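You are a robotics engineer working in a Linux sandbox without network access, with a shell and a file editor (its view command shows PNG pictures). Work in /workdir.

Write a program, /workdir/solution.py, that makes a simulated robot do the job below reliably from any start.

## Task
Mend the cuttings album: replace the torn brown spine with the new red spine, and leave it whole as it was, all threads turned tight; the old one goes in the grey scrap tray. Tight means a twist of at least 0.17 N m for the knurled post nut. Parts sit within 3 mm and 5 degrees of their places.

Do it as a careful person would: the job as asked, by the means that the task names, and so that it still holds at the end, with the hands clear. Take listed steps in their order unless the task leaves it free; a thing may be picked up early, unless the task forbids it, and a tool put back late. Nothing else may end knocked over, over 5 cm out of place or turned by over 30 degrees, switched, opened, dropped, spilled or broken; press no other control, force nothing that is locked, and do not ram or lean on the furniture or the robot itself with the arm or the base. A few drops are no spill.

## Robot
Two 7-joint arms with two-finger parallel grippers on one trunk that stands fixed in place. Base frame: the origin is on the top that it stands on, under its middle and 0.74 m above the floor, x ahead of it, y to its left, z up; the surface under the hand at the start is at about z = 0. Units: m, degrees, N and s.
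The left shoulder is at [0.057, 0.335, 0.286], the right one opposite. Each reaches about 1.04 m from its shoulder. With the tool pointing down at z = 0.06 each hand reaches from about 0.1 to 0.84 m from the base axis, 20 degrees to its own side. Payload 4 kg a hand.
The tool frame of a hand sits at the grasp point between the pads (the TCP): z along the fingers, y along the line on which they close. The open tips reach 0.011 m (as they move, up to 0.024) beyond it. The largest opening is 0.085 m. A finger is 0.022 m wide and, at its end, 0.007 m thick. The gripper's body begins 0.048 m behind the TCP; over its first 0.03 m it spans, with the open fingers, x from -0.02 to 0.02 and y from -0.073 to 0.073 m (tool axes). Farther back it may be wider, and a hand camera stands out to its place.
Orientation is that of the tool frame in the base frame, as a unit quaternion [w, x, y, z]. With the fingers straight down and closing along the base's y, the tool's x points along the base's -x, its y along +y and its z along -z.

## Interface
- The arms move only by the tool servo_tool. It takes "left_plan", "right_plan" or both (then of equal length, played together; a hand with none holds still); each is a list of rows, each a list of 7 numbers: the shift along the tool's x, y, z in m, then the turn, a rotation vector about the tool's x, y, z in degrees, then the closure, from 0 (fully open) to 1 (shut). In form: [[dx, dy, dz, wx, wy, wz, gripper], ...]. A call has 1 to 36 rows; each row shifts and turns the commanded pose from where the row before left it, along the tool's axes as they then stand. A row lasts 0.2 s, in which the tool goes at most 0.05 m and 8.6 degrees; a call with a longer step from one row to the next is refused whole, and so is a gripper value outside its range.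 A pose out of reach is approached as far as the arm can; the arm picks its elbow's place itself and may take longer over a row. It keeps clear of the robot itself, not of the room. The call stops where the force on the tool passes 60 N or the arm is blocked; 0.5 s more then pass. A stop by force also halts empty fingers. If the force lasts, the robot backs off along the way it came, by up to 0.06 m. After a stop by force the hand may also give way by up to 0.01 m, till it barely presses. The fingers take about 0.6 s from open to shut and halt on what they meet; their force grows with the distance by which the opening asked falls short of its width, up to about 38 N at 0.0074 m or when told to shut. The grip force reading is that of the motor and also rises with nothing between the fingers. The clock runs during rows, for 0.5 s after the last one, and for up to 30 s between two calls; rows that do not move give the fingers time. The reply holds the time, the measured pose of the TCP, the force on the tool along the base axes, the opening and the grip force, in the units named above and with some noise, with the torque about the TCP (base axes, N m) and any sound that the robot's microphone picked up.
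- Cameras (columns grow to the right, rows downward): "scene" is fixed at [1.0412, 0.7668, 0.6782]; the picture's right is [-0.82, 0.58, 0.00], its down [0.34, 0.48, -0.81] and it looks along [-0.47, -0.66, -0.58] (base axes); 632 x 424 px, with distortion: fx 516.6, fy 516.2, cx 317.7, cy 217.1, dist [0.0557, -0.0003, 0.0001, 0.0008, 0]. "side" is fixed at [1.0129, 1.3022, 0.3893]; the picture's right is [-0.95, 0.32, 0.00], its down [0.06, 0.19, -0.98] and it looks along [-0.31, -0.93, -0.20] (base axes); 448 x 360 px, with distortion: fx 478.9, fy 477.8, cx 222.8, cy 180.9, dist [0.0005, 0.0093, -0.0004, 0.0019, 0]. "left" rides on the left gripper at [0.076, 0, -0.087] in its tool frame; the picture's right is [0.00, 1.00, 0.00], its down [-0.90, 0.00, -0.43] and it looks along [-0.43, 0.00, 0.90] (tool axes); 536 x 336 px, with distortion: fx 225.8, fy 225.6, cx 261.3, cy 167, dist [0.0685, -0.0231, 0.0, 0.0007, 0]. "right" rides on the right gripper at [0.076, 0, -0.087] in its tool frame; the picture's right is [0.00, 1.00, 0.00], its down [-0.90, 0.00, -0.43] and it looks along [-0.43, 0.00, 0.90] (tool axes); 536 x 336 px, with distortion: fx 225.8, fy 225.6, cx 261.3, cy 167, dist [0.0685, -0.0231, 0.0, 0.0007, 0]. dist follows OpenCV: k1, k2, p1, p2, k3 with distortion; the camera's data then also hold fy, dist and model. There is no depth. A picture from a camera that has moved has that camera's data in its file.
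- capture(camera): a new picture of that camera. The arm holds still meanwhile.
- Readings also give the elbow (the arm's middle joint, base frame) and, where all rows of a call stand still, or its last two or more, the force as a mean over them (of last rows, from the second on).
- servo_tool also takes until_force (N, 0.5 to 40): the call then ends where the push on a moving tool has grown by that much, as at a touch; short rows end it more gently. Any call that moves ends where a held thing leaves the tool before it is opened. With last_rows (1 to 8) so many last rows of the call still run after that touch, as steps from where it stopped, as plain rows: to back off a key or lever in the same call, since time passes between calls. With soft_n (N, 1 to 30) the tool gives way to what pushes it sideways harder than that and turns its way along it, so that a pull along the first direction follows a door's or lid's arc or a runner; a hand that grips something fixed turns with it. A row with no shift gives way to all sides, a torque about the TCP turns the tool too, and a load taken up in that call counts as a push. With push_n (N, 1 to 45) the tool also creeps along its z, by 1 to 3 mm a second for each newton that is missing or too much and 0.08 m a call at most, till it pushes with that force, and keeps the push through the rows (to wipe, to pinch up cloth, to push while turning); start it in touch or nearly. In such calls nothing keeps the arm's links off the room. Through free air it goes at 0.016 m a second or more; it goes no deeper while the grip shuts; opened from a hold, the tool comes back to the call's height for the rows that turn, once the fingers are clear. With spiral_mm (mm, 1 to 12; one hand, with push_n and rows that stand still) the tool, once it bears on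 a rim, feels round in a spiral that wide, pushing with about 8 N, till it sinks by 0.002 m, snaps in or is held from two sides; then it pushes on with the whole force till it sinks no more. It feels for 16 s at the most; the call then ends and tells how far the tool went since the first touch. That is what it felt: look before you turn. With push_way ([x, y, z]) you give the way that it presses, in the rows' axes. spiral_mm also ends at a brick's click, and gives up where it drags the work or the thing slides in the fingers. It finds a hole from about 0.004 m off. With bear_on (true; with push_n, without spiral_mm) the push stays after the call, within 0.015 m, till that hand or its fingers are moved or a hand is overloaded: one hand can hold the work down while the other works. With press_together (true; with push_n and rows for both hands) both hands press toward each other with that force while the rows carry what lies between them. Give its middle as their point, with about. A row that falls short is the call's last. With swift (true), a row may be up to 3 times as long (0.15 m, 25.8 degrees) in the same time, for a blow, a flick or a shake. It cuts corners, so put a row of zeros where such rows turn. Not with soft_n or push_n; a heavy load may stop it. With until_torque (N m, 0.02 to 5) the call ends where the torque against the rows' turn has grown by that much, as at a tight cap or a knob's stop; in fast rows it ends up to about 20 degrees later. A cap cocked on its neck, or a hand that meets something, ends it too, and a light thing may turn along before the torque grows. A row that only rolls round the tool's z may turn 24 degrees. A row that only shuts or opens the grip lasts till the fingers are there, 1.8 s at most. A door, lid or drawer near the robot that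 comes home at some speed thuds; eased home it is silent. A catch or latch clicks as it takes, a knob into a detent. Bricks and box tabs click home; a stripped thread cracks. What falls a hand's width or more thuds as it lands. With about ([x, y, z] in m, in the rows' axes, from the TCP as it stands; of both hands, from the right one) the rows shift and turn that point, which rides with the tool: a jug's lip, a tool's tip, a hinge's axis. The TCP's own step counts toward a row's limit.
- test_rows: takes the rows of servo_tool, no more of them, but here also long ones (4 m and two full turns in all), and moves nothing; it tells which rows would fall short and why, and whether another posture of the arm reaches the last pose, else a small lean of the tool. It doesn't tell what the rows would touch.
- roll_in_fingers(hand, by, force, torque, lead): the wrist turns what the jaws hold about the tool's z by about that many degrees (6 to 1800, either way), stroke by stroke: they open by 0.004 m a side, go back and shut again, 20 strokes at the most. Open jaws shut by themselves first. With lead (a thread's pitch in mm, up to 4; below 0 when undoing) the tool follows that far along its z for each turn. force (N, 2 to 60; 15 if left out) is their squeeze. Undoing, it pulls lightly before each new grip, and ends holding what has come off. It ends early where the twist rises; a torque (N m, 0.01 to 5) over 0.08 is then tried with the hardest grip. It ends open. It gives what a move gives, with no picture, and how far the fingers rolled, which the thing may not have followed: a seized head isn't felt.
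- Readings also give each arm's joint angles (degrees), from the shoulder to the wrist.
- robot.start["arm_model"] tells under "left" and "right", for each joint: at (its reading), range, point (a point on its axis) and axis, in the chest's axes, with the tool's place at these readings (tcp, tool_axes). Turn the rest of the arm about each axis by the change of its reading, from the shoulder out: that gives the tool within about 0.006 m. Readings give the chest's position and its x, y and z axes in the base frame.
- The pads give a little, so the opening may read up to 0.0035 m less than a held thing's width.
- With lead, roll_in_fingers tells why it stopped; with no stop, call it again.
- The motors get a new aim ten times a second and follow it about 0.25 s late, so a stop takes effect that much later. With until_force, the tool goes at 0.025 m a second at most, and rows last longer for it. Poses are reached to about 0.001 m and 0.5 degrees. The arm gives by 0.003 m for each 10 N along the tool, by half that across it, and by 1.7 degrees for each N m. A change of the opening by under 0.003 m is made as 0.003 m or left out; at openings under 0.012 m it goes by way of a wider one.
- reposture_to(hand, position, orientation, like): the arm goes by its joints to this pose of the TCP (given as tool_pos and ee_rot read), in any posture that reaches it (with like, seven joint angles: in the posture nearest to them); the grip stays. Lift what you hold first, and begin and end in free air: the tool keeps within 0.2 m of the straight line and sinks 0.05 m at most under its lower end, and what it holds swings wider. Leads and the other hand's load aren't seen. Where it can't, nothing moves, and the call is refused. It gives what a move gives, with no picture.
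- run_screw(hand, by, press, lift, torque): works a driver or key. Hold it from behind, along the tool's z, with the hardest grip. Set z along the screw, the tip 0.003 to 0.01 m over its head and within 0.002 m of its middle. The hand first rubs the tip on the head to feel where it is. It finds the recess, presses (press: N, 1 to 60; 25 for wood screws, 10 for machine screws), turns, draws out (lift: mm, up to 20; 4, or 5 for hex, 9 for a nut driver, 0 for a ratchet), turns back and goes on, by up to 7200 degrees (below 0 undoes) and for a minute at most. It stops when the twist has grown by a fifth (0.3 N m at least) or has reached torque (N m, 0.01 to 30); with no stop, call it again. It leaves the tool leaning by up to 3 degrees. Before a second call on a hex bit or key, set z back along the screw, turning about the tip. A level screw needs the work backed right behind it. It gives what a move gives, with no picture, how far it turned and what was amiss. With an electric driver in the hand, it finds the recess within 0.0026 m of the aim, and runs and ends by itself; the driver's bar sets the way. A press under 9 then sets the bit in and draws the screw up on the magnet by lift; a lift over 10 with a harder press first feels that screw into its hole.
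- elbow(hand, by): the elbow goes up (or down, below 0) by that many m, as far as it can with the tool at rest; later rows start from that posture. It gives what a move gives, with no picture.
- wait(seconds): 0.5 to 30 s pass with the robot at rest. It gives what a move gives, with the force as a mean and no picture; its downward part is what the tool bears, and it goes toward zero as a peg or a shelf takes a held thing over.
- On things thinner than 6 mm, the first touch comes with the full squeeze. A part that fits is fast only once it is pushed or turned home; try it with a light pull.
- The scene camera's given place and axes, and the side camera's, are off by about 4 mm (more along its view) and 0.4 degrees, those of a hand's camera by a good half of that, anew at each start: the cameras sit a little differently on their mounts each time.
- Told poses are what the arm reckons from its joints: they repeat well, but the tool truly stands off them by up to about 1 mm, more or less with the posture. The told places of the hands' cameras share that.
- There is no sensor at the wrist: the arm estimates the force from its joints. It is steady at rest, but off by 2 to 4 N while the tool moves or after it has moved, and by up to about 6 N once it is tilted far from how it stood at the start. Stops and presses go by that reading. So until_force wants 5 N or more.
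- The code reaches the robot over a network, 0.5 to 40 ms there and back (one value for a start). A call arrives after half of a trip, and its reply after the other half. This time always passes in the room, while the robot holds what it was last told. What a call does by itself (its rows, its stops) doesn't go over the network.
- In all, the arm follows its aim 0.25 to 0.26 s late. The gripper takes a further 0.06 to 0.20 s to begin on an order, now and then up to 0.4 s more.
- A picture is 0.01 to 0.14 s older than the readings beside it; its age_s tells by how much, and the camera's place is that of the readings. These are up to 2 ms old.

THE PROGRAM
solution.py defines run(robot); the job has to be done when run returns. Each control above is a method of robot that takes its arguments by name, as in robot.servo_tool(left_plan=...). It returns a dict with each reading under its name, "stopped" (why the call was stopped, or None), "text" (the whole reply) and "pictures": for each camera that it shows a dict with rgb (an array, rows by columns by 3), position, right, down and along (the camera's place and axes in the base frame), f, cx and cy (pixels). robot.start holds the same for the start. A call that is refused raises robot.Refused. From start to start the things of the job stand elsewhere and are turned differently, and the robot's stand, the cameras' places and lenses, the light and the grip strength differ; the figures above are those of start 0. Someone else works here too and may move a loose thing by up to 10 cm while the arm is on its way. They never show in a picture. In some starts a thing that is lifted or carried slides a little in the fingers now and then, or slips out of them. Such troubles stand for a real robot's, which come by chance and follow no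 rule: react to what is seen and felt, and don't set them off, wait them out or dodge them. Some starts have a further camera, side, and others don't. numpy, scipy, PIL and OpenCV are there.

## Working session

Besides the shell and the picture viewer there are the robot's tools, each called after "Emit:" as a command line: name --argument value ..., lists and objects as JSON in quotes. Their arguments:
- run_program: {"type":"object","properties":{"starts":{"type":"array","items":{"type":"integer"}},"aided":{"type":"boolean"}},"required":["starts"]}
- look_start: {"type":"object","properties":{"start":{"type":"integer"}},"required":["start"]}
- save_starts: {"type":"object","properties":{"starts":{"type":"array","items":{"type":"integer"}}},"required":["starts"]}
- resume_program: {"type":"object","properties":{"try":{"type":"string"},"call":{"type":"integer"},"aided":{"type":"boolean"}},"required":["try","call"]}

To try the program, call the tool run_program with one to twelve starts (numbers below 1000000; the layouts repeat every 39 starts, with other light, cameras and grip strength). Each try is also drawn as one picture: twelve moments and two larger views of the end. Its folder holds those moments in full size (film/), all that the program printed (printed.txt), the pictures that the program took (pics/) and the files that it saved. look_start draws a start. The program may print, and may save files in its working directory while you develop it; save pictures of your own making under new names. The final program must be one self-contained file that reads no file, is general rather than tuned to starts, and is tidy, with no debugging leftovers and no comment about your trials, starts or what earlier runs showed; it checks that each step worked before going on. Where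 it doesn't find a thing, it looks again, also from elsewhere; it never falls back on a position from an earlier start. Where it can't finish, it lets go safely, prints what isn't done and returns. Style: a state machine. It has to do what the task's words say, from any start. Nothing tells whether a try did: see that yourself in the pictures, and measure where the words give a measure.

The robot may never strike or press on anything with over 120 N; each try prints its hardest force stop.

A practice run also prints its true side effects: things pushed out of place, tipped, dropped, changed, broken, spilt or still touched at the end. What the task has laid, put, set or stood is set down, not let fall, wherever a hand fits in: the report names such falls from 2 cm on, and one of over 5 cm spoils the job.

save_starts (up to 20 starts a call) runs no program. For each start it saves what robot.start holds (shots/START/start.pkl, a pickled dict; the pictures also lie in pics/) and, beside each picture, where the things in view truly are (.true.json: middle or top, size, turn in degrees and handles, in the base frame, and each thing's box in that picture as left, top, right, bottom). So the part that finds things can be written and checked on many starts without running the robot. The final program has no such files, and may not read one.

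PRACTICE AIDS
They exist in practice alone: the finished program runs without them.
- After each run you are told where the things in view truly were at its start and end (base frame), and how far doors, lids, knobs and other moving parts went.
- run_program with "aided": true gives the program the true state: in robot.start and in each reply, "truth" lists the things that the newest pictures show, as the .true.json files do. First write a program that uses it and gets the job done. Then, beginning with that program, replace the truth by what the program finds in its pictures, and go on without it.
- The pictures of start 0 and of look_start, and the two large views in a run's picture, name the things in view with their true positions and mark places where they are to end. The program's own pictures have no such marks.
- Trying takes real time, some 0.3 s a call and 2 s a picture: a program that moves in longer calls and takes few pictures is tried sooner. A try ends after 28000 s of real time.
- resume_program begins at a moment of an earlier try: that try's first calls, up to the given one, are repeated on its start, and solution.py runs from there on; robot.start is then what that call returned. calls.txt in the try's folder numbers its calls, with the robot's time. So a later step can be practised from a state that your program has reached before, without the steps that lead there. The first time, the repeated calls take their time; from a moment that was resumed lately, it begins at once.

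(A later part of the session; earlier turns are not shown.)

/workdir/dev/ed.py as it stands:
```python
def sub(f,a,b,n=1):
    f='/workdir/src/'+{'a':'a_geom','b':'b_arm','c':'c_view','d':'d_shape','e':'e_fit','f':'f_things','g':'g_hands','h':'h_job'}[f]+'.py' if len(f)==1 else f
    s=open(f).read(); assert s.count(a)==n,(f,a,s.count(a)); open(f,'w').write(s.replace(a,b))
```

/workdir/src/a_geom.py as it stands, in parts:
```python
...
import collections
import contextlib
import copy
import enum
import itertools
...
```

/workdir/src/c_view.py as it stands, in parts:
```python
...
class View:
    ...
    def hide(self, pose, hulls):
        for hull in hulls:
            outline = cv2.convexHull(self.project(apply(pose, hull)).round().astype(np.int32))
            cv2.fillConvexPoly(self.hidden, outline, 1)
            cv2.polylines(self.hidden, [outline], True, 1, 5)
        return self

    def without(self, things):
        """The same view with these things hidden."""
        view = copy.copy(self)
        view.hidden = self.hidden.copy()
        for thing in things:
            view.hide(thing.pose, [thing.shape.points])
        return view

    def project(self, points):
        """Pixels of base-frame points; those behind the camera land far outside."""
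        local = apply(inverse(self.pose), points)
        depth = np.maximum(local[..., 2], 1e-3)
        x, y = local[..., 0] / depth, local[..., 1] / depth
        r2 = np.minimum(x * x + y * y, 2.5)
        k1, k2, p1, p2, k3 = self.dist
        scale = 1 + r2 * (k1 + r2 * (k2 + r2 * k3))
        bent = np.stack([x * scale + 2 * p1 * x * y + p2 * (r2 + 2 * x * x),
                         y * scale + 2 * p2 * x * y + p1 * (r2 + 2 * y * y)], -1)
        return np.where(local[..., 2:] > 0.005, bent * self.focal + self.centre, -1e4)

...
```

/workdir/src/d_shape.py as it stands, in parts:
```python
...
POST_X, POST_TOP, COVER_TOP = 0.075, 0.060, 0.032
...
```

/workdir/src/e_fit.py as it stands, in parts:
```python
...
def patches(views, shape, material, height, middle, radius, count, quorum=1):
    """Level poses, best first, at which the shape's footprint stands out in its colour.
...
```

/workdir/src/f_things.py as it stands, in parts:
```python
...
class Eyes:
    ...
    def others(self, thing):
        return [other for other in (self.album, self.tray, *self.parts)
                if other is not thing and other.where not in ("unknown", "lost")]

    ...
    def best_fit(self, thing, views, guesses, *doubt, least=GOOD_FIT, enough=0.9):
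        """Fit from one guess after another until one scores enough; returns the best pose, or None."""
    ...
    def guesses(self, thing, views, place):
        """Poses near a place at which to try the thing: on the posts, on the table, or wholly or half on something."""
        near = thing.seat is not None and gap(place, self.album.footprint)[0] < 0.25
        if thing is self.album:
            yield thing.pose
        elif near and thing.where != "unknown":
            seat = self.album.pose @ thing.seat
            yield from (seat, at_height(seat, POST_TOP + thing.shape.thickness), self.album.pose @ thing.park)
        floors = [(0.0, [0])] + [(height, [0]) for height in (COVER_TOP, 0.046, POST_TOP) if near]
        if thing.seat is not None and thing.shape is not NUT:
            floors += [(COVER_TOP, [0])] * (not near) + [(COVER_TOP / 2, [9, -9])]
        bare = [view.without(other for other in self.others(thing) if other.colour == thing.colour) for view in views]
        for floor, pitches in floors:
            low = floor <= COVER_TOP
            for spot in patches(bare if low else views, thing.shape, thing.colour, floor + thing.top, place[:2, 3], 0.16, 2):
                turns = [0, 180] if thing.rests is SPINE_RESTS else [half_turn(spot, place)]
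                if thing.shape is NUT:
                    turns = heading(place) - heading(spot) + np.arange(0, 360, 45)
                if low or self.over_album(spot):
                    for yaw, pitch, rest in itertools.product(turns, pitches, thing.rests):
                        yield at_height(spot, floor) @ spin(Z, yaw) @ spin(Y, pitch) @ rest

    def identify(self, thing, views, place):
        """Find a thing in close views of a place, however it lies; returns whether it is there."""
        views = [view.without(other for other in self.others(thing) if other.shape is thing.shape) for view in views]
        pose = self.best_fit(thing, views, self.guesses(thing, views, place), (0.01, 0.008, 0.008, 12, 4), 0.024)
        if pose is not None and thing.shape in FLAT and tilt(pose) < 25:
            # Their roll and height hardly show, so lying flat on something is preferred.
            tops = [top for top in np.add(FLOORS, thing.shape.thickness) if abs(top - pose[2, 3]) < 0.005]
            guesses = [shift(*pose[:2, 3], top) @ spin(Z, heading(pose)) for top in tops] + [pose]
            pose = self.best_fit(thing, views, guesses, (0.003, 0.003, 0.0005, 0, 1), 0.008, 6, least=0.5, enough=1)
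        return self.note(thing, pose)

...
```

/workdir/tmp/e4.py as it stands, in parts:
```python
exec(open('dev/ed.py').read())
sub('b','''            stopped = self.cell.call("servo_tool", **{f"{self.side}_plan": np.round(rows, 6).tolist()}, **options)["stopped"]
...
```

```bash
cd /workdir; cp bak/src_before_tilted_nut/*.py src/; python - <<'E'
exec(open('dev/ed.py').read())
sub('a', "import contextlib\n", "import contextlib\nimport copy\n")
sub('c', """    def project(self, points):""", """    def without(self, things):
        \"\"\"The same view with these things hidden.\"\"\"
        view = copy.copy(self)
        view.hidden = self.hidden.copy()
        for thing in things:
            view.hide(thing.pose, [thing.shape.points])
        return view

    def project(self, points):""")
sub('f', """        for floor, pitches in floors:
            for spot in patches(views, thing.shape, thing.colour, floor + thing.top, place[:2, 3], 0.16, 2):
""", """        bare = [view.without(other for other in self.others(thing) if other.colour == thing.colour) for view in views]
        for floor, pitches in floors:
            shown = bare if floor <= COVER_TOP else views
            for spot in patches(shown, thing.shape, thing.colour, floor + thing.top, place[:2, 3], 0.16, 2):
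""")
sub('f', """        pose = self.best_fit(thing, views, self.guesses(thing, views, place), (0.01, 0.008, 0.008, 12, 4), 0.024)
""", """        views = [view.without(other for other in self.others(thing) if other.shape is thing.shape) for view in views]
        pose = self.best_fit(thing, views, self.guesses(thing, views, place), (0.01, 0.008, 0.008, 12, 4), 0.024)
""")
E
MAX=4 python tmp/t5.py 052_start2062 -v;  MAX=2 python tmp/t5.py '0[345]*'
```

```text
     0.80   78.17   21.06  42.00  yaw    0.00 pitch  0.00 roll   0.00 ->   78.30   21.08  42.26  yaw   -0.00 pitch -0.11 roll   0.34 tilt 0 True
052_start2062 474 was True loose 562.3 -29.2 69.7 y87.9 p-0.3 r-0.6 | now True loose 619.86 113.83 42.26 tilt 0 hold 0 best 0.80 n9 0.2s
     0.75   75.28   23.37  42.00  yaw    0.00 pitch  0.00 roll   0.00 ->   80.50   21.61  42.26  yaw    0.00 pitch -0.27 roll  -0.20 tilt 0 True
052_start2062 485 was False loose 562.3 -29.2 69.7 y87.9 p-0.3 r-0.6 | now True loose 619.41 116.06 42.26 tilt 0 hold 0 best 0.75 n9 0.2s
052_start2062 511 was True loose 542.3 -48.4 68.9 y-0.0 p0.1 r-0.0 | now False lost 505.60 -49.50 0.00 tilt 0 hold 0 best 0.40 n9 0.2s
052_start2062 521 was False loose 542.3 -48.4 68.9 y-0.0 p0.1 r-0.0 | now False lost 551.80 -48.00 0.00 tilt 0 hold 0 best 0.37 n8 0.2s
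030_start192 601 was True tight 622.3 60.3 64.0 y81.5 p0.0 r0.0 | now True seat 622.30 60.33 64.00 tilt 0 hold 0 best 0.90 n1 0.0s
030_start192 612 was True tight 599.9 -88.0 64.0 y81.5 p0.0 r0.0 | now False lost 603.90 -57.60 0.00 tilt 0 hold 0 best 0.35 n5 0.1s
030_start199 568 was True tight 574.8 160.3 64.0 y75.5 p0.0 r0.0 | now True seat 574.82 160.26 64.00 tilt 0 hold 0 best 0.87 n7 0.2s
030_start199 579 was True tight 537.7 14.7 64.0 y75.5 p0.0 r0.0 | now False lost 534.60 5.60 0.00 tilt 0 hold 0 best 0.42 n9 0.2s
030_start209 608 was True loose 486.6 -180.5 42.2 y73.4 p0.5 r0.2 | now True loose 486.56 -180.53 42.17 tilt 1 hold 0 best 1.00 n5 0.1s
030_start209 619 was True loose 486.4 -180.4 42.4 y73.4 p0.2 r-0.1 | now True loose 486.44 -180.43 42.43 tilt 0 hold 0 best 1.00 n5 0.1s
030_start210 621 was True tight 505.6 82.7 64.0 y90.6 p0.0 r0.0 | now True seat 505.56 82.73 64.00 tilt 0 hold 0 best 0.91 n1 0.0s
030_start210 633 was True tight 507.1 -67.2 64.0 y90.6 p0.0 r0.0 | now True loose 506.71 -67.58 63.13 tilt 1 hold 0 best 0.90 n6 0.1s
030_start211 713 was True tight 626.2 164.9 64.0 y82.1 p0.0 r0.0 | now True seat 626.24 164.88 64.00 tilt 0 hold 0 best 0.88 n7 0.2s
030_start211 724 was True tight 605.3 16.1 64.0 y82.1 p0.0 r0.0 | now False lost 604.40 6.70 0.00 tilt 0 hold 0 best 0.48 n7 0.1s
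030_start212 621 was True tight 624.0 51.9 64.0 y63.8 p0.0 r0.0 | now True seat 623.97 51.87 64.00 tilt 0 hold 0 best 0.91 n1 0.0s
030_start212 632 was True tight 557.6 -82.7 64.0 y63.8 p0.0 r0.0 | now True loose 558.17 -82.85 63.84 tilt 0 hold 0 best 0.92 n6 0.1s
030_start213 482 was True loose 617.7 -19.6 42.8 y99.5 p-0.5 r0.1 | now True loose 617.66 -19.57 42.75 tilt 0 hold 0 best 0.99 n5 0.1s
030_start213 612 was True tight 654.8 -16.3 64.0 y99.4 p0.0 r0.0 | now True seat 654.82 -16.27 64.00 tilt 0 hold 0 best 0.89 n6 0.1s
030_start214 495 was True seat 504.8 240.4 64.0 y79.6 p0.0 r0.0 | now True seat 504.84 240.37 64.00 tilt 0 hold 0 best 0.87 n8 0.2s
030_start214 592 was True tight 505.6 240.3 64.0 y79.5 p0.0 r0.0 | now True seat 505.61 240.35 64.00 tilt 0 hold 0 best 0.90 n1 0.0s
030_start215 405 was True park 492.0 71.3 42.7 y111.4 p0.2 r0.3 | now True park 492.00 71.27 42.68 tilt 0 hold 0 best 1.00 n3 0.1s
030_start215 525 was True tight 582.2 99.5 64.0 y111.7 p0.0 r0.0 | now True seat 582.20 99.55 64.00 tilt 0 hold 0 best 0.88 n7 0.2s
030_start216 619 was True tight 576.9 101.3 64.0 y117.9 p0.0 r0.0 | now True seat 576.94 101.26 64.00 tilt 0 hold 0 best 0.84 n9 0.2s
030_start216 630 was True tight 646.9 -31.3 64.0 y117.9 p0.0 r0.0 | now True loose 645.44 -30.68 58.24 tilt 1 hold 0 best 0.80 n6 0.1s
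030_start217 574 was True tight 225.0 169.0 64.0 y-164.3 p0.0 r0.0 | now True seat 224.95 168.95 64.00 tilt 0 hold 0 best 0.87 n11 0.2s
030_start217 586 was True tight 370.6 210.7 64.0 y-164.4 p0.0 r0.0 | now True loose 371.04 209.05 64.35 tilt 0 hold 0 best 0.89 n10 0.2s
030_start218 587 was True tight 697.0 -33.6 64.0 y83.0 p0.0 r0.0 | now True seat 696.98 -33.61 64.00 tilt 0 hold 0 best 0.88 n11 0.2s
037_start219 504 was True tight 626.3 197.7 64.0 y106.4 p0.0 r0.0 | now True seat 626.35 197.72 64.00 tilt 0 hold 0 best 0.94 n1 0.0s
037_start219 516 was True tight 667.9 54.2 64.0 y106.5 p0.0 r0.0 | now True loose 668.45 55.14 61.09 tilt 1 hold 0 best 0.91 n4 0.1s
037_start220 522 was True tight 264.5 223.1 64.0 y163.7 p0.0 r0.0 | now True seat 264.54 223.08 64.00 tilt 0 hold 0 best 0.91 n8 0.2s
037_start220 533 was True tight 407.4 180.9 64.0 y163.8 p0.0 r0.0 | now True loose 407.49 182.27 63.27 tilt 1 hold 0 best 0.93 n7 0.1s
037_start221 569 was True park 538.4 56.7 41.6 y72.4 p-0.4 r0.1 | now True loose 538.41 56.65 41.64 tilt 0 hold 0 best 1.00 n5 0.1s
037_start221 640 was True tight 679.5 179.8 64.0 y72.0 p0.0 r0.0 | now True seat 679.49 179.79 64.00 tilt 0 hold 0 best 0.89 n7 0.2s
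037_start222 888 was True tight 558.1 207.1 64.0 y106.2 p0.0 r0.0 | now True seat 558.15 207.08 64.00 tilt 0 hold 0 best 0.91 n1 0.0s
037_start222 899 was True tight 600.2 63.4 64.0 y106.3 p0.0 r0.0 | now True loose 599.94 63.23 62.44 tilt 0 hold 0 best 0.93 n8 0.1s
037_start223 506 was True tight 663.4 192.2 64.0 y94.2 p0.0 r0.0 | now True seat 663.36 192.18 64.00 tilt 0 hold 0 best 0.88 n7 0.2s
037_start223 517 was True tight 673.9 42.5 64.0 y94.1 p0.0 r0.0 | now True loose 673.92 41.06 67.48 tilt 1 hold 0 best 0.85 n6 0.1s
037_start224 535 was True tight 549.9 59.3 64.0 y65.4 p0.0 r0.0 | now True seat 549.91 59.30 64.00 tilt 0 hold 0 best 0.88 n6 0.1s
037_start224 546 was True tight 487.4 -77.0 64.0 y65.3 p0.0 r0.0 | now True loose 487.46 -77.12 64.15 tilt 0 hold 0 best 0.90 n9 0.2s
037_start225 494 was True tight 639.8 18.8 64.0 y104.8 p0.0 r0.0 | now True seat 639.81 18.78 64.00 tilt 0 hold 0 best 0.85 n6 0.1s
037_start225 506 was True tight 678.2 -126.3 64.0 y104.8 p0.0 r0.0 | now True loose 678.13 -125.93 62.80 tilt 1 hold 0 best 0.87 n6 0.1s
037_start226 547 was True tight 597.4 21.1 64.0 y117.3 p0.0 r0.0 | now True seat 597.42 21.15 64.00 tilt 0 hold 0 best 0.82 n9 0.2s
037_start226 558 was True tight 666.7 -111.6 64.0 y117.3 p0.0 r0.0 | now True loose 665.65 -112.24 62.34 tilt 1 hold 0 best 0.86 n6 0.1s
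037_start227 571 was True tight 681.1 -36.0 64.0 y90.2 p0.0 r0.0 | now True loose 680.67 -36.38 60.46 tilt 1 hold 0 best 0.88 n7 0.1s
037_start228 533 was True tight 593.2 57.1 64.0 y65.5 p0.0 r0.0 | now True seat 593.21 57.07 64.00 tilt 0 hold 0 best 0.92 n1 0.0s
037_start228 544 was True tight 531.1 -79.7 64.0 y65.5 p0.0 r0.0 | now True loose 531.13 -79.74 64.05 tilt 0 hold 0 best 0.91 n8 0.1s
037_start229 700 was True tight 640.1 109.9 64.0 y88.1 p0.0 r0.0 | now True seat 640.10 109.87 64.00 tilt 0 hold 0 best 0.86 n9 0.2s
037_start229 711 was True tight 635.3 -39.9 64.0 y88.1 p0.0 r0.0 | now True loose 634.40 -39.90 59.78 tilt 0 hold 0 best 0.85 n11 0.2s
037_start230 422 was True loose 551.1 76.2 8.9 y88.3 p0.4 r0.2 | now True loose 551.09 76.18 8.84 tilt 0 hold 0 best 0.99 n4 0.1s
037_start230 545 was True tight 504.2 77.8 64.0 y88.0 p0.0 r0.0 | now True seat 504.21 77.84 64.00 tilt 0 hold 0 best 0.89 n7 0.2s
041_start231 120 was True loose 571.0 67.9 40.4 y-139.9 p-0.6 r-0.0 | now True loose 571.30 67.84 41.14 tilt 1 hold 0 best 0.99 n5 0.1s
041_start232 523 was True loose 597.9 -77.0 40.6 y84.8 p-0.4 r0.2 | now True loose 597.86 -77.04 40.62 tilt 0 hold 0 best 1.00 n5 0.1s
041_start232 589 was True tight 662.4 -76.9 64.0 y84.6 p0.0 r0.0 | now True loose 662.73 -76.77 63.41 tilt 1 hold 0 best 0.88 n7 0.1s
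041_start233 109 was True loose 553.8 33.3 41.0 y-112.4 p-0.3 r-0.5 | now True loose 554.29 33.46 41.87 tilt 0 hold 0 best 1.00 n5 0.1s
041_start234 856 was True park 560.2 10.5 42.3 y105.5 p-0.7 r0.5 | now True loose 560.15 10.53 42.27 tilt 1 hold 0 best 0.97 n5 0.1s
041_start234 895 was True loose 591.0 23.7 41.8 y105.1 p-0.3 r0.1 | now True loose 591.01 23.66 41.78 tilt 0 hold 0 best 0.98 n5 0.1s
041_start235 489 was True loose 522.6 92.0 43.4 y126.7 p-0.4 r-0.3 | now True loose 522.61 91.97 43.42 tilt 1 hold 0 best 0.99 n5 0.1s
041_start235 593 was True loose 596.8 -56.1 40.2 y126.5 p0.1 r0.5 | now True loose 596.83 -56.07 40.27 tilt 1 hold 0 best 1.00 n6 0.1s
041_start236 802 was True tight 622.3 140.2 64.0 y55.8 p0.0 r0.0 | now True seat 622.34 140.15 64.00 tilt 0 hold 0 best 0.89 n11 0.2s
041_start236 813 was True tight 538.5 16.4 64.0 y55.9 p0.0 r0.0 | now True loose 539.88 16.22 67.90 tilt 1 hold 0 best 0.81 n9 0.2s
041_start237 115 was True loose 593.2 -4.2 42.2 y-98.7 p0.3 r0.4 | now True loose 593.03 -4.17 41.93 tilt 0 hold 0 best 0.97 n5 0.1s
041_start237 988 was True park 575.3 -171.9 41.5 y102.6 p-0.5 r0.5 | now True loose 575.32 -171.89 41.46 tilt 1 hold 0 best 0.99 n5 0.1s
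041_start238 158 was True loose 488.6 31.1 43.0 y-161.7 p0.1 r-0.4 | now True loose 488.11 31.03 42.69 tilt 0 hold 0 best 1.00 n6 0.1s
041_start238 703 was True tight 575.6 158.2 64.0 y75.0 p0.0 r0.0 | now True seat 575.56 158.21 64.00 tilt 0 hold 0 best 0.90 n1 0.0s
041_start239 1154 was True tight 552.2 231.1 64.0 y73.8 p0.0 r0.0 | now True seat 552.17 231.12 64.00 tilt 0 hold 0 best 0.91 n1 0.0s
041_start239 1166 was True tight 509.9 86.6 64.0 y73.7 p0.0 r0.0 | now False lost 507.20 76.60 0.00 tilt 0 hold 0 best 0.44 n10 0.2s
041_start240 158 was True loose 454.7 49.7 40.5 y-109.7 p0.3 r-0.8 | now True loose 454.76 49.72 40.57 tilt 1 hold 0 best 0.95 n5 0.1s
041_start240 923 was True tight 493.6 200.0 64.0 y91.1 p0.0 r0.0 | now True seat 493.63 199.96 64.00 tilt 0 hold 0 best 0.91 n1 0.0s
041_start241 116 was True loose 481.8 124.5 41.9 y-121.8 p-0.2 r0.3 | now True loose 479.72 125.51 44.05 tilt 0 hold 0 best 0.84 n10 0.2s
041_start241 202 was True loose 491.9 -22.9 41.6 y-105.8 p0.3 r-0.0 | now True loose 491.98 -22.85 41.85 tilt 0 hold 0 best 0.99 n5 0.1s
041_start242 619 was True tight 638.5 76.8 64.0 y85.9 p0.0 r0.0 | now True seat 638.51 76.75 64.00 tilt 0 hold 0 best 0.87 n8 0.2s
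041_start242 631 was True tight 627.8 -73.2 64.0 y85.9 p0.0 r0.0 | now True loose 626.96 -72.16 59.82 tilt 1 hold 0 best 0.82 n11 0.2s
043_start243 119 was True seat 593.7 138.4 64.0 y55.1 p0.0 r0.0 | now True seat 593.65 138.37 64.00 tilt 0 hold 0 best 0.97 n1 0.0s
043_start243 907 was True tight 590.9 138.4 64.0 y55.6 p0.0 r0.0 | now True seat 590.92 138.42 64.00 tilt 0 hold 0 best 0.90 n7 0.2s
043_start244 116 was True seat 552.9 188.0 64.0 y77.0 p0.0 r0.0 | now True seat 552.93 188.03 64.00 tilt 0 hold 0 best 0.88 n9 0.2s
043_start244 164 was True loose 494.0 209.0 41.7 y135.1 p-0.3 r0.2 | now True loose 493.70 208.90 41.71 tilt 1 hold 0 best 1.00 n5 0.1s
043_start245 803 was True tight 676.0 120.3 64.0 y97.3 p0.0 r0.0 | now True seat 675.95 120.31 64.00 tilt 0 hold 0 best 0.86 n7 0.2s
043_start245 814 was True tight 695.4 -27.3 64.0 y97.3 p0.0 r0.0 | now True loose 694.68 -28.89 57.92 tilt 0 hold 0 best 0.74 n7 0.1s
043_start246 163 was True loose 530.8 45.4 40.8 y128.9 p-1.1 r0.6 | now True loose 530.80 45.48 40.59 tilt 1 hold 0 best 1.00 n5 0.1s
043_start246 573 was True tight 652.5 158.9 64.0 y63.4 p0.0 r0.0 | now True seat 652.50 158.94 64.00 tilt 0 hold 0 best 0.91 n1 0.0s
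043_start247 112 was True seat 596.9 120.7 64.0 y125.5 p0.0 r0.0 | now True seat 596.92 120.66 64.00 tilt 0 hold 0 best 0.91 n1 0.0s
043_start247 760 was True tight 598.0 120.9 64.0 y124.9 p0.0 r0.0 | now True seat 597.98 120.89 64.00 tilt 0 hold 0 best 0.93 n1 0.0s
043_start248 674 was True tight 536.8 -184.9 64.0 y73.0 p0.0 r0.0 | now True loose 536.70 -184.87 64.56 tilt 0 hold 0 best 0.92 n9 0.2s
043_start249 158 was True loose 465.7 -88.7 41.4 y-132.6 p-1.1 r0.8 | now True loose 465.73 -88.57 41.45 tilt 1 hold 0 best 1.00 n5 0.1s
043_start249 818 was True loose 440.6 92.1 41.2 y91.1 p-0.5 r0.0 | now True loose 440.65 92.15 41.24 tilt 0 hold 0 best 1.00 n5 0.1s
043_start250 116 was True loose 588.7 170.6 41.9 y-108.7 p-1.0 r-0.9 | now True loose 588.53 170.62 41.64 tilt 1 hold 0 best 1.00 n5 0.1s
043_start250 204 was True loose 567.1 20.5 41.1 y-137.1 p-0.0 r0.2 | now True loose 567.16 20.53 41.48 tilt 0 hold 0 best 1.00 n5 0.1s
043_start251 582 was True park 545.3 102.0 42.4 y63.3 p-0.2 r0.1 | now True park 545.28 101.97 42.44 tilt 0 hold 0 best 1.00 n3 0.1s
043_start251 695 was True tight 626.8 46.4 64.0 y62.6 p0.0 r0.0 | now True seat 626.81 46.35 64.00 tilt 0 hold 0 best 0.90 n1 0.0s
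043_start252 109 was True loose 610.3 -22.9 43.6 y-106.9 p-0.1 r0.6 | now True loose 610.17 -22.92 43.78 tilt 0 hold 0 best 0.95 n5 0.1s
043_start252 848 was True tight 658.7 -19.3 64.0 y98.1 p0.0 r0.0 | now True seat 658.73 -19.31 64.00 tilt 0 hold 0 best 0.87 n6 0.1s
043_start253 156 was True loose 444.4 93.0 44.4 y-165.4 p-0.3 r-0.1 | now True loose 444.72 92.82 45.01 tilt 0 hold 0 best 0.95 n5 0.1s
043_start253 198 was True loose 413.7 90.6 42.1 y136.5 p-0.3 r-0.4 | now True loose 413.43 90.60 42.07 tilt 1 hold 0 best 0.99 n5 0.1s
043_start254 155 was True loose 596.2 -57.6 40.9 y-86.9 p1.3 r-1.6 | now True loose 596.30 -57.62 40.81 tilt 2 hold 0 best 1.00 n5 0.1s
043_start254 666 was True tight 582.3 102.8 64.0 y112.1 p0.0 r0.0 | now True seat 582.25 102.84 64.00 tilt 0 hold 0 best 0.84 n10 0.2s
047_start2023 570 was True tight 641.9 112.1 64.0 y88.2 p0.0 r0.0 | now True seat 641.88 112.12 64.00 tilt 0 hold 0 best 0.91 n1 0.0s
047_start2023 581 was True tight 637.1 -37.7 64.0 y88.1 p0.0 r0.0 | now True loose 636.29 -37.75 58.88 tilt 0 hold 0 best 0.87 n7 0.1s
052_start2029 509 was True tight 550.6 108.8 64.0 y126.9 p0.0 r0.0 | now True seat 550.59 108.84 64.00 tilt 0 hold 0 best 0.94 n1 0.0s
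052_start2029 520 was True tight 641.0 -11.0 64.0 y127.0 p0.0 r0.0 | now True loose 640.93 -11.20 61.45 tilt 1 hold 0 best 0.88 n7 0.1s
052_start2033 503 was True tight 552.6 228.5 64.0 y73.3 p0.0 r0.0 | now True seat 552.61 228.49 64.00 tilt 0 hold 0 best 0.87 n7 0.2s
052_start2033 515 was True tight 509.3 83.9 64.0 y73.2 p0.0 r0.0 | now True loose 509.00 83.58 65.69 tilt 0 hold 0 best 0.87 n8 0.1s
052_start2037 551 was True tight 593.1 136.1 64.0 y54.8 p0.0 r0.0 | now True seat 593.10 136.08 64.00 tilt 0 hold 0 best 0.91 n1 0.0s
052_start2037 562 was True tight 506.3 13.4 64.0 y54.6 p0.0 r0.0 | now True loose 506.21 13.66 63.21 tilt 1 hold 0 best 0.92 n6 0.1s
052_start2042 592 was True tight 536.6 -184.8 64.0 y72.9 p0.0 r0.0 | now True loose 537.40 -186.59 67.95 tilt 0 hold 0 best 0.74 n7 0.1s
052_start2047 431 was True loose 430.2 97.9 41.2 y78.9 p-0.4 r-0.1 | now True loose 430.20 97.94 41.19 tilt 0 hold 0 best 1.00 n5 0.1s
052_start2047 496 was True tight 505.5 236.6 64.0 y78.8 p0.0 r0.0 | now True seat 505.52 236.56 64.00 tilt 0 hold 0 best 0.86 n6 0.1s
052_start2055 523 was True tight 557.4 205.9 64.0 y106.0 p0.0 r0.0 | now True seat 557.39 205.92 64.00 tilt 0 hold 0 best 0.88 n9 0.2s
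052_start2055 534 was True tight 598.9 61.2 64.0 y106.0 p0.0 r0.0 | now True loose 598.89 61.81 61.83 tilt 0 hold 0 best 0.90 n7 0.1s
052_start2059 570 was True tight 597.3 22.4 64.0 y116.9 p0.0 r0.0 | now True seat 597.28 22.37 64.00 tilt 0 hold 0 best 0.92 n1 0.0s
052_start2059 581 was True tight 664.8 -111.4 64.0 y117.0 p0.0 r0.0 | now True loose 665.16 -110.47 62.34 tilt 1 hold 0 best 0.94 n4 0.1s
052_start2061 667 was True tight 595.2 57.6 64.0 y65.7 p0.0 r0.0 | now True seat 595.19 57.59 64.00 tilt 0 hold 0 best 0.90 n1 0.0s
052_start2061 678 was True tight 533.0 -78.4 64.0 y65.7 p0.0 r0.0 | now False lost 529.10 -88.40 0.00 tilt 0 hold 0 best 0.48 n11 0.2s
052_start2062 474 was True loose 562.3 -29.2 69.7 y87.9 p-0.3 r-0.6 | now True loose 619.86 113.83 42.26 tilt 0 hold 0 best 0.80 n9 0.2s
052_start2062 485 was False loose 562.3 -29.2 69.7 y87.9 p-0.3 r-0.6 | now True loose 619.41 116.06 42.26 tilt 0 hold 0 best 0.75 n9 0.2s
052_start2098 564 was True tight 597.8 22.5 64.0 y116.7 p0.0 r0.0 | now True seat 597.80 22.47 64.00 tilt 0 hold 0 best 0.88 n9 0.2s
052_start2098 575 was True tight 665.1 -111.0 64.0 y116.7 p0.0 r0.0 | now True loose 664.83 -110.80 62.41 tilt 1 hold 0 best 0.92 n4 0.1s
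052_start2101 555 was True tight 641.5 110.1 64.0 y87.6 p0.0 r0.0 | now True seat 641.51 110.05 64.00 tilt 0 hold 0 best 0.94 n1 0.0s
052_start2101 566 was True tight 634.5 -39.6 64.0 y87.5 p0.0 r0.0 | now True loose 634.97 -39.46 60.57 tilt 0 hold 0 best 0.90 n6 0.1s
```

```bash
cd /workdir && ls && wc -l src/*.py && cat src/a_geom.py src/b_arm.py
```

```text
__pycache__
bak
dev
pics
runs
shots
solution.py
src
start0
tmp
   91 src/a_geom.py
  252 src/b_arm.py
  113 src/c_view.py
  147 src/d_shape.py
  162 src/e_fit.py
  311 src/f_things.py
  378 src/g_hands.py
  188 src/h_job.py
 1642 total
"""Mend the cuttings album: swap the torn brown spine for the new red one."""
import collections
import contextlib
import copy
import enum
import itertools
import typing

import cv2
import numpy as np
from scipy.spatial.transform import Rotation

X, Y, Z = np.eye(3)


# ---------------------------------------------------------------- geometry

def turn(vector):
    """Rotation matrix of a rotation vector in degrees."""
    return cv2.Rodrigues(np.radians(np.asarray(vector, float)))[0]


def turn_of(matrix):
    """Rotation vector, in degrees, of a rotation matrix."""
    return Rotation.from_matrix(matrix).as_rotvec(degrees=True)


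def frame(position=(0, 0, 0), rotation=np.eye(3)):
    pose = np.eye(4)
    pose[:3, :3], pose[:3, 3] = rotation, position
    return pose


def shift(x=0.0, y=0.0, z=0.0):
    return frame((x, y, z))


def spin(axis, degrees):
    return frame(rotation=turn(axis * degrees))


def inverse(pose):
    return frame(-pose[:3, :3].T @ pose[:3, 3], pose[:3, :3].T)


def apply(pose, points):
    return np.asarray(points, float) @ pose[:3, :3].T + pose[:3, 3]


def heading(pose):
    return np.degrees(np.arctan2(pose[1, 0], pose[0, 0]))


def tilt(pose):
    return np.degrees(np.arccos(np.clip(pose[2, 2], -1, 1)))


def slope(pose):
    """By how many degrees the pose's y axis points downwards."""
    return np.degrees(np.arcsin(np.clip(-pose[2, 1], -1, 1)))


def wrap(degrees):
    return (degrees + 180.0) % 360.0 - 180.0


def half_turn(pose, other):
    """The half turn, or none, that heads a pose most like another."""
    return 180 * round(wrap(heading(other) - heading(pose)) / 180)


def gap(a, b):
    """Distance in m and angle in degrees between two poses."""
    return np.linalg.norm(a[:3, 3] - b[:3, 3]), np.linalg.norm(turn_of(a[:3, :3].T @ b[:3, :3]))


def at_height(pose, z):
    return shift(z=z - pose[2, 3]) @ pose


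def swivelled(pose, degrees):
    """The pose turned on the spot about the vertical."""
    return frame(pose[:3, 3], turn(degrees * Z) @ pose[:3, :3])


def unit(vector):
    return vector / np.linalg.norm(vector, axis=-1, keepdims=True)


class Trouble(Exception):
    """A step did not go as planned."""


# ---------------------------------------------------------------- arms

FULL_OPENING = 0.085
FINGERS_DOWN = frame(rotation=np.diag([-1.0, 1.0, -1.0]))
WRIST = np.array([0, 0, -0.3095])
HAND = np.array([(0, 0, 0), (0.076, 0, -0.087), WRIST])  # the TCP, the camera and the wrist
STRAIGHT, LONGEST, SHORTEST = 0.76, 0.724, 0.27  # from shoulder to wrist: stretched out, and the workable range
HIGH = 0.33  # tool height that clears everything on the table
TIPPING = 0.23  # tool height at which a held spine can be swung end over end
IDLE = {"left": (0.36, 0.50, HIGH), "right": (0.30, -0.28, HIGH)}  # a wall stands close on the right


def tip_reach(opening):
    """How far the finger tips stand beyond the TCP at this opening."""
    return float(np.interp(opening, [0, .015, .025, .033, .044, .055, .07, .085],
                           [.0243, .0245, .0241, .0234, .0222, .0203, .0165, .0111]))


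def plumb(tool):
    """The tool's pose with the fingers straight down."""
    return shift(*tool[:3, 3]) @ spin(Z, heading(tool) + 180) @ FINGERS_DOWN


def path_between(a, b, step, yaw=None):
    """Poses on the straight way from a to b, turning by yaw about the vertical, or the short way round."""
    yaw = wrap(heading(b) - heading(a)) if yaw is None else yaw
    bend = turn_of(a[:3, :3].T @ turn(-yaw * Z) @ b[:3, :3])
    way = b[:3, 3] - a[:3, 3]
    count = int(max(np.linalg.norm(way) / step, (abs(yaw) + np.linalg.norm(bend)) / 7.5)) + 1
    return [frame(a[:3, 3] + way * t, turn(yaw * t * Z) @ a[:3, :3] @ turn(bend * t))
            for t in np.arange(1, count + 1) / count]


class Arm:
    """One arm with its camera, moved by absolute poses of its tool."""

    def __init__(self, cell, side):
        self.cell, self.side = cell, side
        start = cell.readings
        chest = frame(start["chest position"], np.array(start["chest axes"]).T)
        model = start["arm_model"][side]
        joints = apply(chest, model["point"])
        self.base_sense = np.sign(model["axis"][0][2])
        self.wrist_sense = np.sign(np.dot(model["axis"][6], model["tool_axes"][2]))
        self.shoulder = np.r_[joints[0, :2], joints[1, 2]]
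        self.other_base = self.shoulder[:2] * [1, -1]
        self.other_hand = next(place for name, place in IDLE.items() if name != side)
        view = View(start["pictures"][side])
        self.lever, self.wood = (view.told[:3, 3] - self.pose[:3, 3]) @ view.told[:3, :3], view.wood
        self.mount, self.asked, self.load, self.dead_ends = np.eye(4), FULL_OPENING, None, []

    def reading(self, name):
        return self.cell.readings[f"{self.side}_{name}"]

    @property
    def pose(self):
        w, x, y, z = self.reading("ee_rot")
        return frame(self.reading("tool_pos"), Rotation.from_quat([x, y, z, w]).as_matrix())

    @property
    def opening(self):
        return self.reading("grip_width")

    @property
    def holding(self):
        return self.load is not None and self.opening > max(self.load.hold.width - 0.006, self.load.hold.width / 2)

    @property
    def pressing(self):
        """Whether the tool bears on something; the force reads less truly the more the tool leans."""
        return self.reading("contact_force")[2] > 4.5 + tilt(self.pose @ FINGERS_DOWN) / 15

    def look(self):
        view = View(self.cell.picture(self.side), self.mount, self.wood)
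        view.told[:3, 3] = self.pose[:3, 3] + view.told[:3, :3] @ self.lever
        return view.hide(self.pose, finger_hulls(self.opening))

    def azimuth(self, pose):
        x, y, _ = apply(pose, WRIST) - self.shoulder
        return np.degrees(np.arctan2(y, x))

    def twist(self, pose):
        """The angle of the last joint with the tool at this pose and the elbow up."""
        return wrap(self.azimuth(pose) - heading(pose))

    def upright(self, position, twist):
        pose = shift(*position) @ FINGERS_DOWN
        return pose @ spin(Z, twist - self.twist(pose))

    def nearer(self, pose):
        """The pose, drawn in towards the shoulder as far as is needed to reach it."""
        way = apply(pose, WRIST) - self.shoulder
        return shift(*way[:2] * min(0.0, np.sqrt(LONGEST ** 2 - way[2] ** 2) / np.hypot(*way[:2]) - 1)) @ pose

    def strain(self, pose):
        """How awkward a pose is: nothing where it is easy, tens where it is out of reach."""
        hand, twist = apply(pose, HAND), abs(self.twist(pose))
        way = hand[2] - self.shoulder
        stretch, inward = np.linalg.norm(way), -pose[:2, 2] @ unit(way[:2])
        dip = np.arccos(min(1.0, stretch / STRAIGHT)) - np.arcsin(way[2] / stretch)  # of the forearm
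        bend = np.degrees(np.arccos(np.r_[unit(way[:2]) * np.cos(dip), -np.sin(dip)] @ pose[:3, 2]))  # of the wrist
        excess = [40 * (stretch - 0.70), 2000 * (stretch - LONGEST), 40 * (0.32 - stretch), 2000 * (SHORTEST - stretch),
                  (twist - 120) / 20, twist - 155, bend + 25 * inward - 104, (20 - bend) / 3,
                  *200 * (0.19 - np.linalg.norm(np.minimum(hand, (np.inf, np.inf, HIGH)) - self.other_hand, axis=1)),
                  *60 * (0.17 - np.linalg.norm(hand[:, :2] - self.other_base, axis=1)),
                  *60 * (0.12 - np.linalg.norm(hand[:, :2], axis=1)),
                  *(8 - 70 * np.abs(hand - dead_end).max() for dead_end in self.dead_ends)]
        return np.maximum(excess, 0).sum()

    def play(self, poses, **options):
        """Run through poses. Only a guarded move may end early; returns whether it did."""
        for first in range(0, len(poses), 33):
            leg, rows = [self.pose, *path_between(self.pose, poses[first], 0.045), *poses[first + 1:first + 33]], []
            for a, b in zip(leg, leg[1:]):
                change = inverse(a) @ b
                rows.append([*change[:3, 3], *turn_of(change[:3, :3]), 1 - self.asked / FULL_OPENING])
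            plan = {f"{self.side}_plan": np.round(rows, 6).tolist()}
            stopped = self.cell.call("servo_tool", **plan, **options)["stopped"]
            if self.load and not self.holding:
                raise Trouble(f"the {self.load.name} slipped out of the fingers")
            if stopped and options:
                return True
            if stopped or np.any(np.greater(gap(self.pose, leg[-1]), (0.02, 10))):
                self.dead_ends.append(apply(leg[-1], HAND))
                raise Trouble(f"the {self.side} arm did not get through: {stopped or 'it fell short'}")
        return False

    def move(self, goal, step=0.04, **options):
        return self.play(path_between(self.pose, goal, step), **options)

    def settle(self, goal):
        """Move to a pose and correct until the readings agree with it."""
        for _ in range(4):
            distance, angle = gap(self.pose, goal)
            if distance < 0.0003 and angle < 0.12:
                return
            self.move(goal, 0.02)
            if np.linalg.norm(self.reading("contact_force")) > 14:
                raise Trouble(f"the {self.side} hand has caught on something")
        if gap(self.pose, goal)[0] > 0.003:
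            raise Trouble(f"the {self.side} arm does not reach")

    def feel(self, goal, force=6.0):
        """Move gently until something resists; returns how far above the goal the tool stands."""
        self.move(goal, 0.002, until_force=force)
        return self.pose[2, 3] - goal[2, 3]

    def steady(self):
        """Whether the tool stays where it is; after a touch the arm may give way for a moment."""
        before = self.pose
        self.cell.call("wait", seconds=0.5)
        return gap(before, self.pose)[0] < 0.001

    @property
    def wound(self):
        """The present twist, counted on beyond half a turn."""
        joint = self.wrist_sense * self.reading("joint angles")[6]
        return joint + wrap(self.twist(self.pose) - joint)

    def raise_elbow(self):
        """Turning the tool swings the elbow out to the side; bring it back over the arm's line."""
        line = unit(apply(self.pose, WRIST) - self.shoulder)
        side, elbow = unit(np.cross(Z, line)), self.reading("elbow") - self.shoulder
        if abs(elbow @ side) > max(0.04, 0.3 * elbow @ np.cross(line, side)) and abs(self.wound) < 165:
            self.cell.call("elbow", hand=self.side, by=0.3)

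    def swing(self, goal):
        """Move through free air, turning the way round that the wrist allows."""
        distance, angle = gap(self.pose, goal)
        if distance > 0.001 or angle > 0.5:
            yaw = wrap(self.azimuth(goal) - self.azimuth(self.pose)) + self.wound - self.twist(goal)
            poses = [self.nearer(pose) for pose in path_between(self.pose, goal, 0.035, yaw)]
            for leg in np.array_split(poses, int(abs(yaw) / 42) + 1):
                self.play(leg)
                self.raise_elbow()

    def travel(self, goal, level=0.0):
        """Up, across and down; a steeply leaning tool goes across upright and higher."""
        steep = max(tilt(pose @ FINGERS_DOWN) for pose in (self.pose, goal)) > 38 and gap(self.pose, goal)[1] > 20
        level = max(level, self.pose[2, 3], goal[2, 3], steep * TIPPING)
        first, last = (self.nearer(at_height(pose, level)) for pose in (self.pose, goal))
        if level > self.pose[2, 3] + 0.002:
            self.move(first)
        if steep:
            self.swing(self.nearer(plumb(first)))
            self.cross(self.nearer(plumb(last)))
        self.cross(last)
        self.swing(goal)

    def cross(self, last):
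        """Go across at one height, round the other arm's base and with most of the turn left to the end."""
        first = self.pose
        if abs(self.wound) > 150:
            first = swivelled(first, self.wound - np.clip(self.wound, -140, 140))
            self.swing(first)
        start, way = first[:2, 3], last[:2, 3] - first[:2, 3]
        if np.linalg.norm(way) > 0.15:
            via = start + np.clip((self.other_base - start) @ way / (way @ way), 0.3, 0.7) * way - self.other_base
            detour = max(1.0, 0.19 / np.linalg.norm(via))
            turning = abs(wrap(heading(last) - heading(first)))
            if detour > 1 or turning > 30 or max(self.strain(first), self.strain(last)) > 1:
                via = shift(*self.other_base + via * detour - start) @ first
                self.swing(swivelled(via, self.azimuth(via) - self.azimuth(first)))
        self.swing(last)

    def grip(self, opening):
        if abs(opening - self.asked) > 0.001:
            self.asked = np.clip(opening, 0, FULL_OPENING)
            self.play([self.pose])

    def roll(self, degrees, **options):
        """Turn what is between the fingers; returns how far they rolled and why they stopped."""
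        reply = self.cell.call("roll_in_fingers", hand=self.side, by=degrees, **options)
        self.asked = self.opening
        return reply["fingers rolled"], reply["stopped"] or ""

    def untangle(self):
        """An arm with a joint bent backwards or to its limit soon gets stuck; put it the usual way round."""
        shoulder, *_, forearm, wrist, _ = self.reading("joint angles")
        aside = wrap(self.base_sense * shoulder - self.azimuth(self.pose))
        if abs(aside) < 65 and abs(forearm) < 100 and 0 < wrist < 110:
            return
        with contextlib.suppress(Trouble):
            self.move(at_height(self.pose, HIGH))
        goal = self.nearer(self.upright((*self.pose[:2, 3], HIGH), np.clip(self.wound, -120, 120)))
        joints = [self.base_sense * self.azimuth(goal), 20, 0, 90, 0, 70, self.wrist_sense * self.twist(goal)]
        self.cell.call("reposture_to", hand=self.side, position=goal[:3, 3].tolist(), like=np.round(joints).tolist(),
                       orientation=np.roll(Rotation.from_matrix(goal[:3, :3]).as_quat(), 1).tolist())

    def park(self):
        self.travel(self.upright(IDLE[self.side], np.clip(self.wound, -120, 120)))


class Cell:
    """The robot with its latest readings."""

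    def __init__(self, robot):
        self.robot, self.readings = robot, dict(robot.start)
        self.arms = [Arm(self, side) for side in ("left", "right")]

    def call(self, name, **arguments):
        try:
            reply = getattr(self.robot, name)(**arguments)
        except self.robot.Refused as refusal:
            raise Trouble(f"{name} was refused: {refusal}") from refusal
        self.readings.update({key: reply[key] for key in reply if key.startswith(("left_", "right_", "clock"))})
        return reply

    def picture(self, camera):
        return self.call("capture", camera=camera)["pictures"][camera]
```

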